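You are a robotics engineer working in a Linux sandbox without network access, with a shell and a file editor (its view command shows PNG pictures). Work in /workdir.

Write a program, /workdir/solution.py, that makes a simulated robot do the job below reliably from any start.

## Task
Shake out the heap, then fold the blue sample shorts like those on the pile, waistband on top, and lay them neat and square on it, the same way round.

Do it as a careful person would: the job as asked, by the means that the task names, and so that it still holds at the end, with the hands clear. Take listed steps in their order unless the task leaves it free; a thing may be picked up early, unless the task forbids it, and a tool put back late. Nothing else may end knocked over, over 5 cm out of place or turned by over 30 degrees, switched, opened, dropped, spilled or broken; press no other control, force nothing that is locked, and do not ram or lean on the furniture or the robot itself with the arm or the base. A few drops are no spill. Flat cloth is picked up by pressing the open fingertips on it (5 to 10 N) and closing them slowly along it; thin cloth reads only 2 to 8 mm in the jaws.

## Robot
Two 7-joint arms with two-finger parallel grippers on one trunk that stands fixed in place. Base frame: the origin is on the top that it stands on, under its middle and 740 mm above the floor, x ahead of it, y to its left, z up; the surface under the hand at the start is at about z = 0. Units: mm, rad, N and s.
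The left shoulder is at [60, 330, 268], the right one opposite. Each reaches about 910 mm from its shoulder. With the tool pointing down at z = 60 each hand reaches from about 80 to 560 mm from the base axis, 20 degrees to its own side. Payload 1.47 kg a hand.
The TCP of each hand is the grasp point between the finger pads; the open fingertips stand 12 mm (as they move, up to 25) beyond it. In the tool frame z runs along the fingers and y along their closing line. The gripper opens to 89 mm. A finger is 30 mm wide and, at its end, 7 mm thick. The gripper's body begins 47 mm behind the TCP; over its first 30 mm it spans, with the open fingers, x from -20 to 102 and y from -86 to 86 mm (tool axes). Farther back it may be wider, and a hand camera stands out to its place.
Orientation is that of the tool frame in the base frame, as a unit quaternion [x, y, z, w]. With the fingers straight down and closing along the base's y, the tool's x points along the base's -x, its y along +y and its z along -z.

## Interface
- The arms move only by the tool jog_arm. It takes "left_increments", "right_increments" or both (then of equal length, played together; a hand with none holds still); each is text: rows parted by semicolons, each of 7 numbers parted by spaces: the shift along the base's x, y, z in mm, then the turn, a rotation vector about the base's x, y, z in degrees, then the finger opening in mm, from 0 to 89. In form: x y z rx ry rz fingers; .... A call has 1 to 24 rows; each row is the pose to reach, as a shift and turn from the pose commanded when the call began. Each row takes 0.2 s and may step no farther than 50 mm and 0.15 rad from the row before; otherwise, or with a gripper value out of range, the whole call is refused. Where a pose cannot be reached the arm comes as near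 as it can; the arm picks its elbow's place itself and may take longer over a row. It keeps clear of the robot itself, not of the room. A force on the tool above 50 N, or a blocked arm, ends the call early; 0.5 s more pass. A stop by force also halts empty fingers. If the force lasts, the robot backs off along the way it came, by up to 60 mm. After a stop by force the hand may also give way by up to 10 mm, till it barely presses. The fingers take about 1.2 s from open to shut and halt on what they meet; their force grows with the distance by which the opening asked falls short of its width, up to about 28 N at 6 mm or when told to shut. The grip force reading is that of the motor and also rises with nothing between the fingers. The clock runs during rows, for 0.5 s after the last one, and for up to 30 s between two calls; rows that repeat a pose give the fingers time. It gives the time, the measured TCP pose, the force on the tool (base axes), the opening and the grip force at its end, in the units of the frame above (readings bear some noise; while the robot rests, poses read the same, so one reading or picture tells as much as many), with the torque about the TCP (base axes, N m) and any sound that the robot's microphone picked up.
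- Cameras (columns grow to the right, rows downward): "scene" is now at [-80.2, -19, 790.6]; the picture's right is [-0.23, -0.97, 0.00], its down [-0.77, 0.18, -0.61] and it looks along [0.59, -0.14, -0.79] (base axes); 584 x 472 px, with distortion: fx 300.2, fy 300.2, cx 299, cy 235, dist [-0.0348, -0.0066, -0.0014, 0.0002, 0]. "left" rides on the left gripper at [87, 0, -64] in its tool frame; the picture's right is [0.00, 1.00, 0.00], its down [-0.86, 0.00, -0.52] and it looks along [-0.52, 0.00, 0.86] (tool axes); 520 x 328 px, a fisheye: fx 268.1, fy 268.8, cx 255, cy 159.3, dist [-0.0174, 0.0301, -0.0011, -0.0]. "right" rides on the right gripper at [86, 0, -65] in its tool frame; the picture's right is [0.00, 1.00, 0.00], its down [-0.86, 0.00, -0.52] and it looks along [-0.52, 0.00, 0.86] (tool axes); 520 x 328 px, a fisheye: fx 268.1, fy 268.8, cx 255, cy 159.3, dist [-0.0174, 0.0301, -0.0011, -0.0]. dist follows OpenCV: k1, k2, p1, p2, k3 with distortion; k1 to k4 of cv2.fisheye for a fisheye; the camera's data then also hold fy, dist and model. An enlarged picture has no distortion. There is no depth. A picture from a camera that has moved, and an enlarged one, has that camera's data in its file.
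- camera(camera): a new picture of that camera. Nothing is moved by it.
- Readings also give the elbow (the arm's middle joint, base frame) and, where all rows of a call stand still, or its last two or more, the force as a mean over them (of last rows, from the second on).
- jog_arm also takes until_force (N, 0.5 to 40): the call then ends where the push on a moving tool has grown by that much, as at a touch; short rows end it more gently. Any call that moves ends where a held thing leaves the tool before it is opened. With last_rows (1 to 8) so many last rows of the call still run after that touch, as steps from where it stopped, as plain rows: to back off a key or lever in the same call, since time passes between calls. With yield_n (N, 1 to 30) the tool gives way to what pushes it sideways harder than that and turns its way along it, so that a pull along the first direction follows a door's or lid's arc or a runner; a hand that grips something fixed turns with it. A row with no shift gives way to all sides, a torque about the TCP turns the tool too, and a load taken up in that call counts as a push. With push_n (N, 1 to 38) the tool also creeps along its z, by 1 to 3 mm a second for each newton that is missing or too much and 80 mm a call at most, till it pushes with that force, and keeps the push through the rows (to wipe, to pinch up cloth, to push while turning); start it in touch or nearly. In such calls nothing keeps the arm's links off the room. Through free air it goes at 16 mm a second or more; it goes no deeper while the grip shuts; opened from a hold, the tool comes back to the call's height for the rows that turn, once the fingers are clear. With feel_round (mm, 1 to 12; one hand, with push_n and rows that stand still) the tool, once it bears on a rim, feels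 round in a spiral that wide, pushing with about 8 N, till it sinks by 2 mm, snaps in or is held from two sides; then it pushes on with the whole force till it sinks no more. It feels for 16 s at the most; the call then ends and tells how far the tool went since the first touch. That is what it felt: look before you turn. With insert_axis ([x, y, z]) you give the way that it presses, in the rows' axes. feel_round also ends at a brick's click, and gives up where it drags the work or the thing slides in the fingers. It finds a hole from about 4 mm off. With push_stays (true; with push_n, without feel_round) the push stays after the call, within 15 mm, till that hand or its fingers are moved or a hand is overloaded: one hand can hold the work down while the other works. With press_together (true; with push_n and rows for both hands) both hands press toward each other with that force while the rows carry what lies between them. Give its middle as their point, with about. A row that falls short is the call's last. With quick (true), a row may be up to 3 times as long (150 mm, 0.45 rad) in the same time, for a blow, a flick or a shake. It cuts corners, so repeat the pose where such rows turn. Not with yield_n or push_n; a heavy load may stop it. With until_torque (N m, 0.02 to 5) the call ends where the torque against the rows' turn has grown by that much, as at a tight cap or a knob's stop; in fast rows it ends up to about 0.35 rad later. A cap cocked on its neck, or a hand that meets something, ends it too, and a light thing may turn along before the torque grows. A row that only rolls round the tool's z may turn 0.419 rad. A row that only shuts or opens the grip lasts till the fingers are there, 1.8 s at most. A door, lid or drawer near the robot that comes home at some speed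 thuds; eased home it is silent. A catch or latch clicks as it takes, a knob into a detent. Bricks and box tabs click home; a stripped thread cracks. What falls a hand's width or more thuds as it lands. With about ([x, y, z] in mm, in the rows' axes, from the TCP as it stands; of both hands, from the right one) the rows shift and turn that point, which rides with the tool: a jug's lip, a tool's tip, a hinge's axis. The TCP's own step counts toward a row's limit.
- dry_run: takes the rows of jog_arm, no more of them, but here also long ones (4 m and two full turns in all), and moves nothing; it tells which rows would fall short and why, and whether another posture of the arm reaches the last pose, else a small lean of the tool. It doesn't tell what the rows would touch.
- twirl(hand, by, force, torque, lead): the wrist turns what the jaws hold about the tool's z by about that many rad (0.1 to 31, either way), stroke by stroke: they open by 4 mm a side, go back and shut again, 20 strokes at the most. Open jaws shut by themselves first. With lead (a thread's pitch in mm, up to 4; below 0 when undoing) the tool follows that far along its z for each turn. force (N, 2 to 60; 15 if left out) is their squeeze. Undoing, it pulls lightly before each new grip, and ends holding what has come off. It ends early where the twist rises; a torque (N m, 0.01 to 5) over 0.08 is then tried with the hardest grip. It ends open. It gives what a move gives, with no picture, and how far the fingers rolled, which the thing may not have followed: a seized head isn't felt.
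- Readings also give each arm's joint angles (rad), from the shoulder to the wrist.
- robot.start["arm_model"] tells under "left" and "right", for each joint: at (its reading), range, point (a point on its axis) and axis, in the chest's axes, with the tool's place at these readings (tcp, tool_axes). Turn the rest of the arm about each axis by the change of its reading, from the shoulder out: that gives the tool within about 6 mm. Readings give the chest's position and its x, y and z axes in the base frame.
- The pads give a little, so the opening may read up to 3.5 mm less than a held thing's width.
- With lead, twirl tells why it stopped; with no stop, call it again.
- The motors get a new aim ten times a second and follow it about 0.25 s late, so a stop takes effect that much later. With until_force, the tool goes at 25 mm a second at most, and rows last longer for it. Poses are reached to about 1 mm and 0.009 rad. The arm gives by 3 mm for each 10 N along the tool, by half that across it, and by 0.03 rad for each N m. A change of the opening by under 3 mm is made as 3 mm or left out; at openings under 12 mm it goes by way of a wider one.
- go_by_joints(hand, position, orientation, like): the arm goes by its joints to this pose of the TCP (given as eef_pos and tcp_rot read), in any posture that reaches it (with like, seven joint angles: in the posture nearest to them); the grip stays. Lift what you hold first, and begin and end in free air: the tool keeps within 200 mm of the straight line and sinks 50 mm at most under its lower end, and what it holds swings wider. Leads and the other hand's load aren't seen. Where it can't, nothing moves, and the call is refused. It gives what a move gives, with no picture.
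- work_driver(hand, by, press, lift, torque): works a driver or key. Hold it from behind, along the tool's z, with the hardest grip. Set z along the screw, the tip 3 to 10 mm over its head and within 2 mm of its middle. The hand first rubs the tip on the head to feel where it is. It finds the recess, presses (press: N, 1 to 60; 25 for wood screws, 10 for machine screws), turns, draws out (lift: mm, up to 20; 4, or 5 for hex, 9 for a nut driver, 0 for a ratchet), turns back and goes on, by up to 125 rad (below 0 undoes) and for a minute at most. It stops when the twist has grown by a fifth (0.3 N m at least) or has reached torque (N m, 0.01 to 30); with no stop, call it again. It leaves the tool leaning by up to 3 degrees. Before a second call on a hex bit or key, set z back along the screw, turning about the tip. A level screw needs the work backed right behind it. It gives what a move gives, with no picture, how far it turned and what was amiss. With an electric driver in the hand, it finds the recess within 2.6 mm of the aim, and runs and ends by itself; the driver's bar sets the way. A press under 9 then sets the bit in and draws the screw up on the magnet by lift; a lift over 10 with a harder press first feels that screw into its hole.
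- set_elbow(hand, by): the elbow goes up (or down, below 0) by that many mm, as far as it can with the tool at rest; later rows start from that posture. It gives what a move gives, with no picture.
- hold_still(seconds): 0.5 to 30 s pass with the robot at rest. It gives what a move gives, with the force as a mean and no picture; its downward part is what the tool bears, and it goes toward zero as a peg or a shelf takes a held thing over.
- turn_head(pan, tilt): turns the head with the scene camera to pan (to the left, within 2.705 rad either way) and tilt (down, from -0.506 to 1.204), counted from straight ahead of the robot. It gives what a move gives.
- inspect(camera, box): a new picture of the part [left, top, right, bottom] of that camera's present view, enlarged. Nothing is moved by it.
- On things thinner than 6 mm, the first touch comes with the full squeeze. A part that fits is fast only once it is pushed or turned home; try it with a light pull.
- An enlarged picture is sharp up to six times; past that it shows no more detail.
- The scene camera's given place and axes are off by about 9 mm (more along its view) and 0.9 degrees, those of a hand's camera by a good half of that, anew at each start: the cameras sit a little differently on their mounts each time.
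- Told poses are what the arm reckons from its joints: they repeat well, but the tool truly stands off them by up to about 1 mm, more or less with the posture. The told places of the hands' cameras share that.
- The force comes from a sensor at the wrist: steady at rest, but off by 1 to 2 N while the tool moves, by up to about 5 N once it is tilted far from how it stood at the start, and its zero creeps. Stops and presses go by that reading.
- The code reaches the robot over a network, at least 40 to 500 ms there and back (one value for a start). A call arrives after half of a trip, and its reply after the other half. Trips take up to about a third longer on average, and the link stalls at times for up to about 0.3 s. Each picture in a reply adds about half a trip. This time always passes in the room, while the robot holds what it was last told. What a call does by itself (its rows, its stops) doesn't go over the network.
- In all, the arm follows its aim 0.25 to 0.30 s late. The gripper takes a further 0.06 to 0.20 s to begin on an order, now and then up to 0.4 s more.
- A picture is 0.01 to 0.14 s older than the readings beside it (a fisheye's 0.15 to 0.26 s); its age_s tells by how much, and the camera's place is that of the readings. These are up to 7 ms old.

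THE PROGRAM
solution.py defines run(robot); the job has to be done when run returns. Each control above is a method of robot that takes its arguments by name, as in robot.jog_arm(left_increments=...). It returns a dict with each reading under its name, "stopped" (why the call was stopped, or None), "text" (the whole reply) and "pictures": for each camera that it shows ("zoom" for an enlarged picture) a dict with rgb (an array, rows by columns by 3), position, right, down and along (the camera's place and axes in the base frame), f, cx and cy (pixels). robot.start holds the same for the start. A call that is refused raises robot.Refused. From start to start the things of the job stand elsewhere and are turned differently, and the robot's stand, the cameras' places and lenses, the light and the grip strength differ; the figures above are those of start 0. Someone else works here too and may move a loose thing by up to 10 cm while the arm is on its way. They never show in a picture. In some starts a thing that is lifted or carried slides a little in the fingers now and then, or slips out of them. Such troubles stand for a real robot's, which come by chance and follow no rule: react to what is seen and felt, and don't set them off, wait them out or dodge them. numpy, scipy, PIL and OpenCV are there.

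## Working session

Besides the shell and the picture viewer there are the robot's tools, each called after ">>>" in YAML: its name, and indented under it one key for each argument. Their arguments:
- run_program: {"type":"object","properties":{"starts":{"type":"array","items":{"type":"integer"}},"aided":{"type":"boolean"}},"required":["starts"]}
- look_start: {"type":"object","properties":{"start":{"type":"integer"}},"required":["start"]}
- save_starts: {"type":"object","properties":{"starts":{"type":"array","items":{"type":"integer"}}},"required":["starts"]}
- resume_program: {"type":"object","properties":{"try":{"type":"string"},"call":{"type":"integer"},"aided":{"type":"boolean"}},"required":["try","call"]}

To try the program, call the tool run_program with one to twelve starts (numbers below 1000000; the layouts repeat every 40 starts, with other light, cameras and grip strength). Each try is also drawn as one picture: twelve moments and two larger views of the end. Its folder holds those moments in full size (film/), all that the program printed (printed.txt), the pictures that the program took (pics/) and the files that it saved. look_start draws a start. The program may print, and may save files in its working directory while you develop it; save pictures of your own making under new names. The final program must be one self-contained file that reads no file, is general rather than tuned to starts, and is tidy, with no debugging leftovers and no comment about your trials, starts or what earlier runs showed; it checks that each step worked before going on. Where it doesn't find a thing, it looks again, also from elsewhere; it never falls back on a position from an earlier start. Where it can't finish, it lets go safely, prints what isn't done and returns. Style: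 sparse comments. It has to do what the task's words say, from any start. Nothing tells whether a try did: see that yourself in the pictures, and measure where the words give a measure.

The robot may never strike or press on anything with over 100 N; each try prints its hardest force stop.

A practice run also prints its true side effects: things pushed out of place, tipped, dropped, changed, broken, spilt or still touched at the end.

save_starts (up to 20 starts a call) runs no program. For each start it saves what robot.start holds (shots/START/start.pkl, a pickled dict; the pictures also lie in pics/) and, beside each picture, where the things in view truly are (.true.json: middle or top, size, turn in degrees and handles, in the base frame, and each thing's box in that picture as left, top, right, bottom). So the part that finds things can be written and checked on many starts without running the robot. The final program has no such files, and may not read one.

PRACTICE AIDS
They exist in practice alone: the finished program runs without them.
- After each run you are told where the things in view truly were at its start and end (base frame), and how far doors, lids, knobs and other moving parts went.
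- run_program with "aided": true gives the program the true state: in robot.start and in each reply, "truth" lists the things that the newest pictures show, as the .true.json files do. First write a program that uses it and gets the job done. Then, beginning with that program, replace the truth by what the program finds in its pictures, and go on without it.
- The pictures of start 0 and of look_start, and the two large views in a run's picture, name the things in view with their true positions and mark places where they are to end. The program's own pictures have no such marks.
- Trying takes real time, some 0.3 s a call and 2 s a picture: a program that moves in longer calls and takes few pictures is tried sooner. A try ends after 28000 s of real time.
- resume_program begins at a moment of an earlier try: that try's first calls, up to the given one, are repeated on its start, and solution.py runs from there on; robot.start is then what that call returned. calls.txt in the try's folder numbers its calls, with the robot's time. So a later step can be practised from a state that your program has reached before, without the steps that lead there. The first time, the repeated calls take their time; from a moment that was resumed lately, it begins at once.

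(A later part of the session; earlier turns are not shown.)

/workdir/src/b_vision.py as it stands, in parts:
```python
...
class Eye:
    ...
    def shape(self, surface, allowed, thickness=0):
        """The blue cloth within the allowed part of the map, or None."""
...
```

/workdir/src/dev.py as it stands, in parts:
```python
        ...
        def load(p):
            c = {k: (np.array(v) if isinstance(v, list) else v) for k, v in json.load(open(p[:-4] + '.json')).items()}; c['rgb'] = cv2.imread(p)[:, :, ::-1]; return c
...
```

View /workdir/tmp/a.jpg

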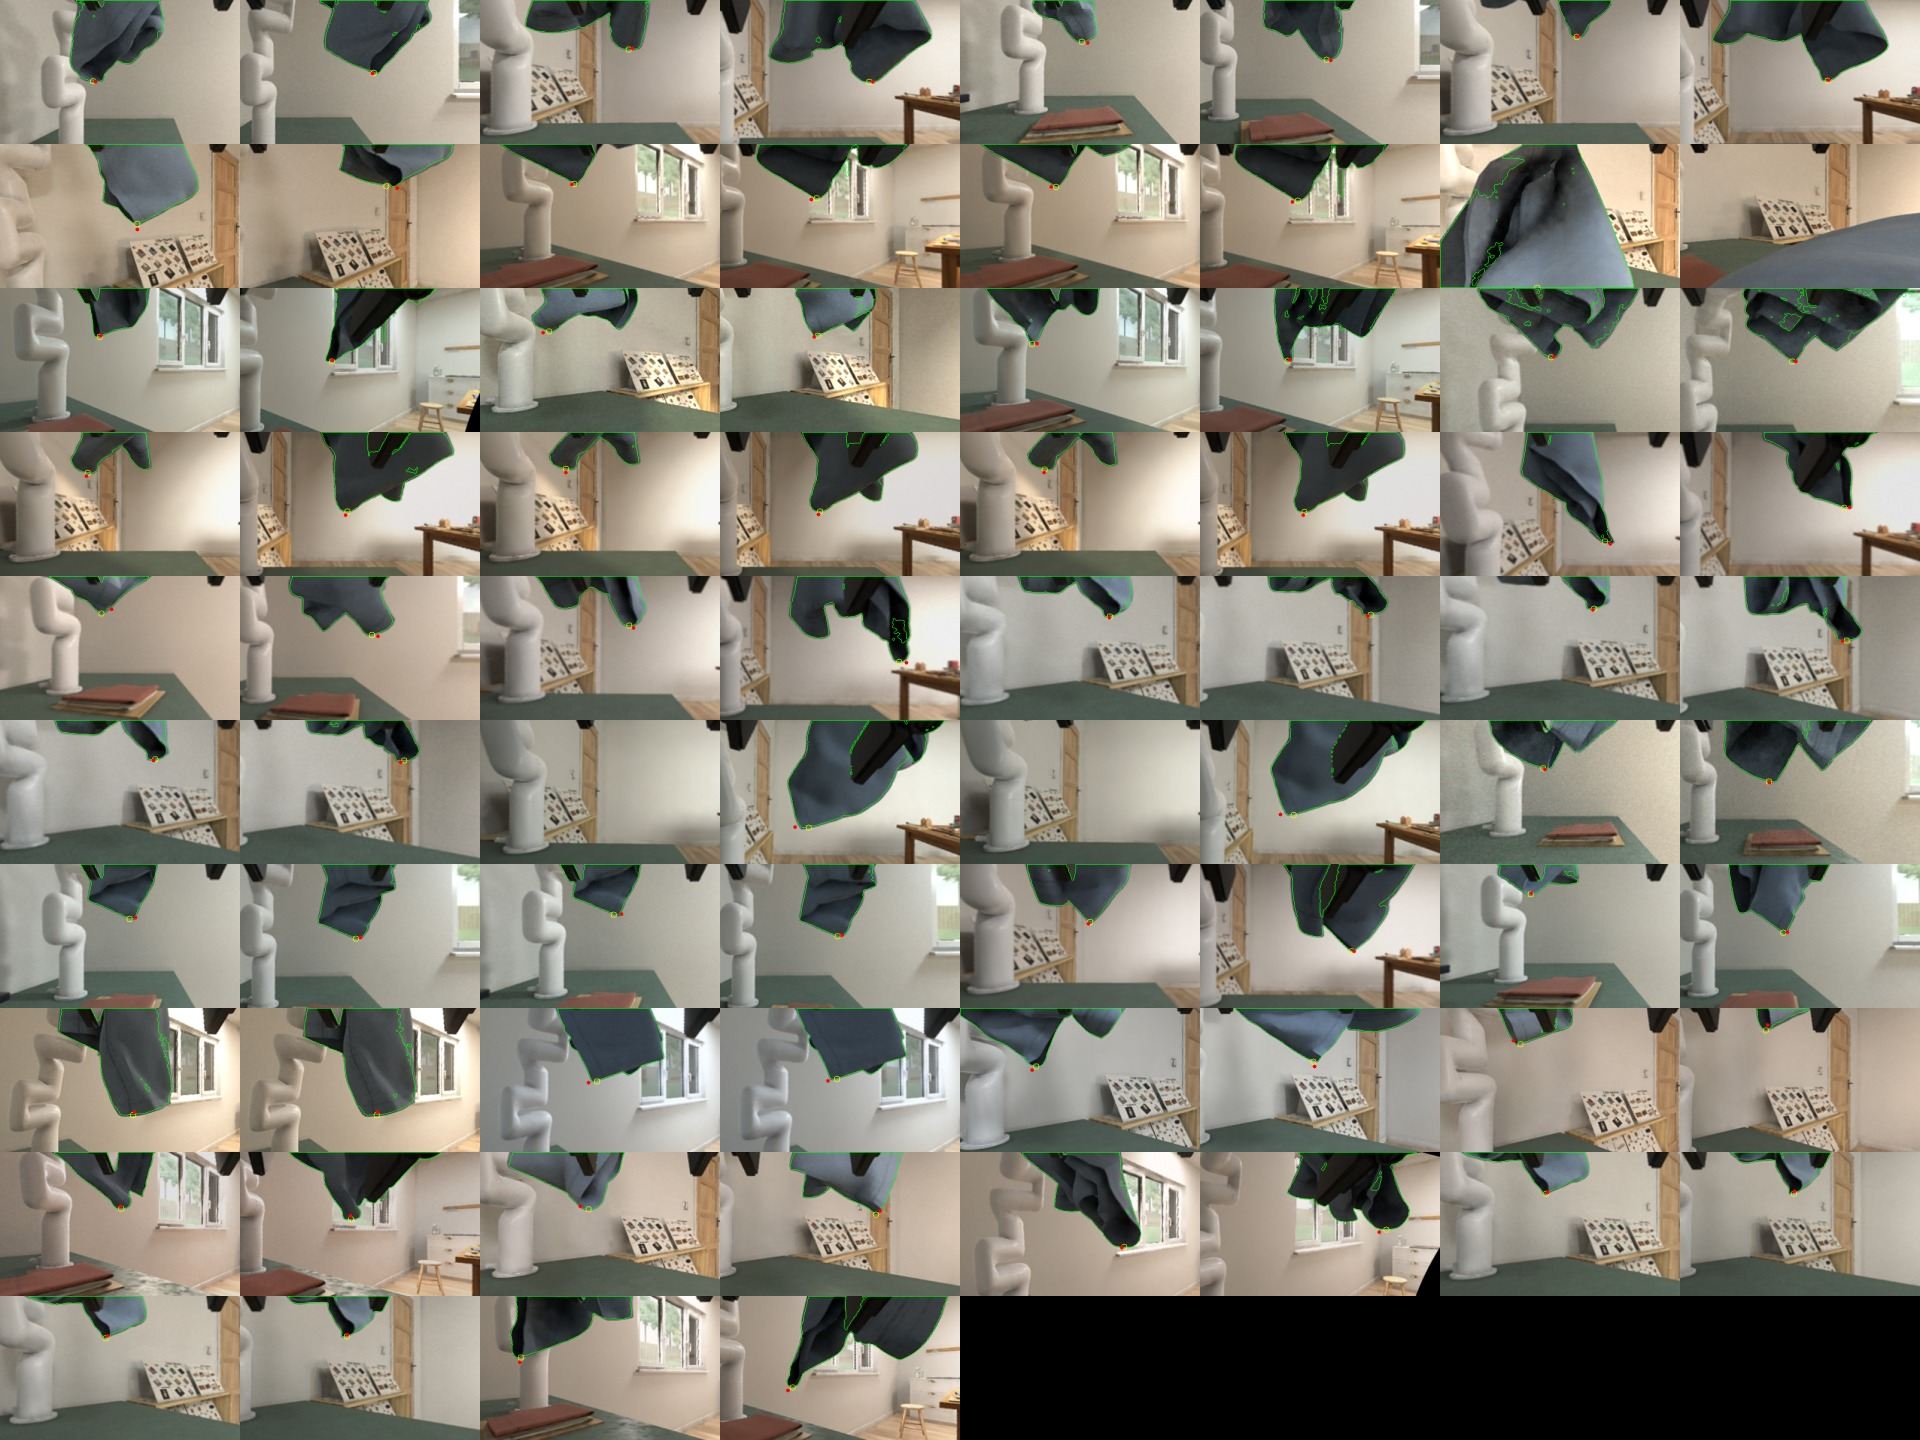

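```bash
cd /workdir; ls runs/035_start80/pics | head -40 | tr '\n' ' '; cat runs/035_start80/pics/$(ls runs/035_start80/pics | grep left.json | tail -1) | tr -d ' \n'; echo; for s in 80 82 94 109; do sed -n 34,44p runs/035_start$s/calls.txt | cut -c1-90; done; python3 -c "
import pickle
d=pickle.load(open('shots/0/start.pkl','rb')); print(list(d)); print(list(d['pictures']['left']))"
```

```text
000_left.json 000_left.png 000_right.json 000_right.png 000_scene.json 000_scene.png 007_scene.json 007_scene.png 009_zoom.json 009_zoom.png 010_zoom.json 010_zoom.png 012_zoom.json 012_zoom.png 013_zoom.json 013_zoom.png 016_zoom.json 016_zoom.png 017_zoom.json 017_zoom.png 018_left.json 018_left.png 019_right.json 019_right.png 020_scene.json 020_scene.png 021_zoom.json 021_zoom.png 022_zoom.json 022_zoom.png 033_scene.json 033_scene.png 034_zoom.json 034_zoom.png 035_zoom.json 035_zoom.png 045_zoom.json 045_zoom.png 046_zoom.json 046_zoom.png {"position":[498.9,88.7,175.3],"right":[1.0,0.0,-0.0016],"down":[0.0016,0.1899,0.9818],"along":[0.0004,-0.9818,0.1899],"f":268.1,"cx":255.0,"cy":159.3,"fy":268.8,"dist":[-0.0174,0.0301,-0.0011,-0.0],"model":"fisheye","age_s":0.178}
34 48.4 s jog_arm
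35 51.2 s jog_arm
36 53.3 s jog_arm
37 56.0 s jog_arm
38 56.1 s inspect
39 56.4 s inspect
40 58.2 s jog_arm
41 58.3 s camera
42 58.6 s inspect
43 60.4 s jog_arm
44 60.5 s camera
34 49.3 s camera
35 49.6 s camera
36 52.0 s jog_arm
37 52.2 s camera
38 54.3 s jog_arm
39 56.5 s jog_arm
40 56.7 s inspect
41 58.8 s jog_arm
42 59.0 s camera
43 59.4 s inspect
44 61.5 s jog_arm
34 46.5 s camera
35 49.3 s jog_arm
36 49.5 s camera
37 55.3 s jog_arm
38 57.3 s jog_arm
39 57.5 s inspect
40 59.1 s jog_arm
41 61.1 s jog_arm
42 62.5 s jog_arm
43 65.4 s jog_arm
44 65.6 s inspect
34 38.3 s camera
35 40.7 s jog_arm
36 40.8 s camera
37 43.4 s jog_arm
38 45.2 s jog_arm
39 45.2 s inspect
40 47.7 s jog_arm
41 50.1 s jog_arm
42 51.1 s jog_arm
43 53.9 s jog_arm
44 53.9 s inspect
['stopped', 'text', 'clock', 'left_eef_pos', 'left_tcp_rot', 'left_contact_force', 'left_torque', 'left_width', 'left_grip_force', 'left_joint angles', 'left_elbow', 'right_eef_pos', 'right_tcp_rot', 'right_contact_force', 'right_torque', 'right_width', 'right_grip_force', 'right_joint angles', 'right_elbow', 'chest position', 'chest axes', 'head pan, tilt', 'pictures', 'arm_model']
['position', 'right', 'down', 'along', 'f', 'cx', 'cy', 'fy', 'dist', 'model', 'age_s', 'rgb']
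```

```bash
cd /workdir; python3 - <<'E'
import glob,subprocess
fs=[]
for d in sorted(glob.glob('/workdir/runs/034_*'))+sorted(glob.glob('/workdir/runs/033_*')):
    v=sorted(glob.glob(d+'/v*.jpg')); 
    for i,f in enumerate(v):
        if f.endswith('open.jpg') and not v[i-1].endswith('open.jpg') or f.endswith(('half.jpg','end.jpg')): fs.append(f)
import cv2,numpy as np
ims=[]
for f in fs:
    im=cv2.imread(f)
    if 'open' in f: im=im[40:760,60:780]
    h,w=im.shape[:2]; s=240/max(h,w); im=cv2.resize(im,(int(w*s),int(h*s)),interpolation=cv2.INTER_AREA); im=np.pad(im,((0,240-im.shape[0]),(0,240-im.shape[1]),(0,0)))
    cv2.putText(im,f.split('/')[-2][1:3]+f.split('/')[-2][9:].rjust(3)+' '+f.split('/')[-1][:3],(3,232),0,0.6,(0,255,0),2); ims.append(im)
ims+=[ims[0]*0]*(-len(ims)%8); print(len(ims))
cv2.imwrite('/workdir/tmp/a.jpg',np.vstack([np.hstack(ims[i:i+8]) for i in range(0,len(ims),8)]),[1,92])
E
```

```text
32
```

View /workdir/tmp/a.jpg

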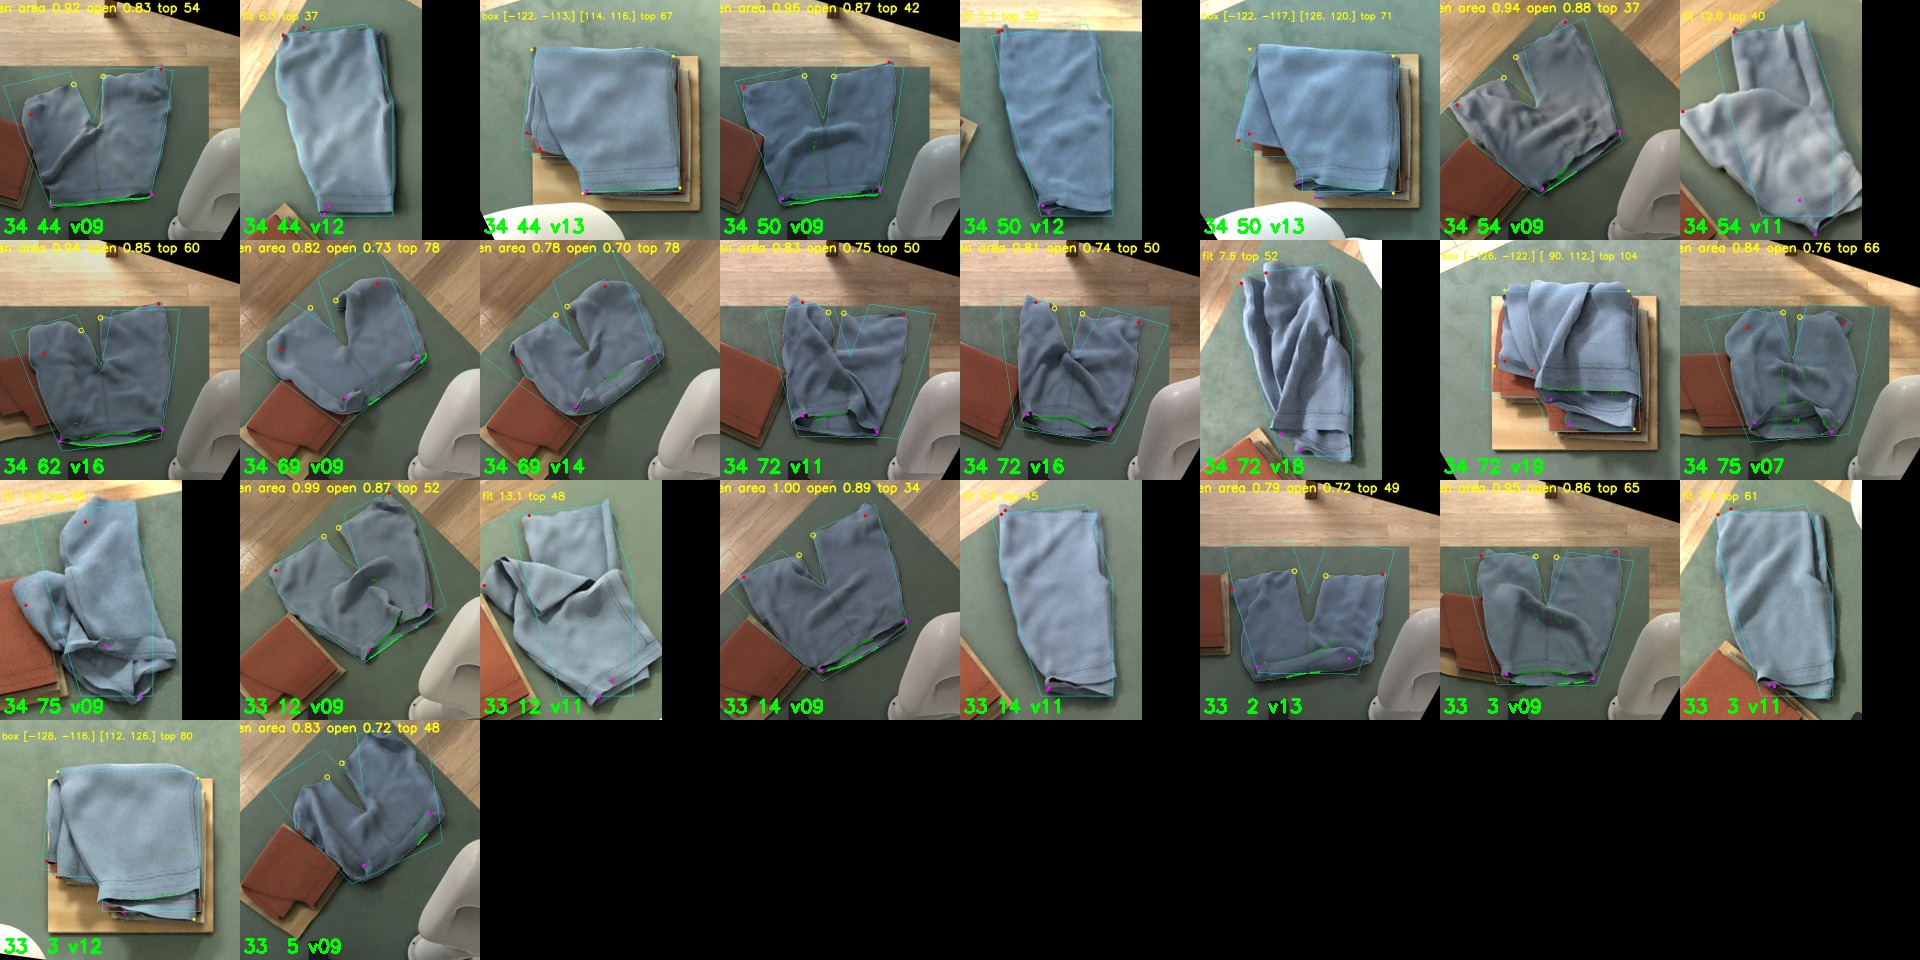

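```bash
cd /workdir && ls src tmp | head -120 && cat build.sh && wc -l src/*.py
```

```text
src:
a_geom.py
b_vision.py
c_motion.py
d_room.py
dev.py
e_job.py

tmp:
a.jpg
a1.jpg
a2.jpg
b.jpg
col.py
e1.py
e2.py
ed.py
el.py
fake.py
g1.py
geo.py
hc.py
k2.py
kin.py
l3.py
l4.py
lay.py
lay2.py
lib0.py
lib1.py
lw.py
m0.jpg
m12.jpg
m2.py
m24.jpg
m36.jpg
mo.py
mont.py
o
off.py
p1.py
pl.py
pol.py
pr.py
rt.py
rv.py
seq.py
sh.sh
shapes.pkl
src_029
src_032
src_033
src_034
st.py
sum.sh
t1.py
t2.py
t3.py
t4.py
t5.py
t6.py
t7.py
tv.py
tw.py
v.sh
wb.py
wg.py
ww.py
x1.py
x2.py
x3.py
x4.py
z.py
#!/bin/bash
# usage: build.sh [extra files...]  (dev build)
cd /workdir; cat src/a_geom.py src/dev.py src/b_vision.py src/c_motion.py src/d_room.py src/e_job.py "$@" > solution.py; python3 -m py_compile solution.py
   75 src/a_geom.py
  393 src/b_vision.py
  324 src/c_motion.py
  127 src/d_room.py
  164 src/dev.py
  467 src/e_job.py
 1550 total
```

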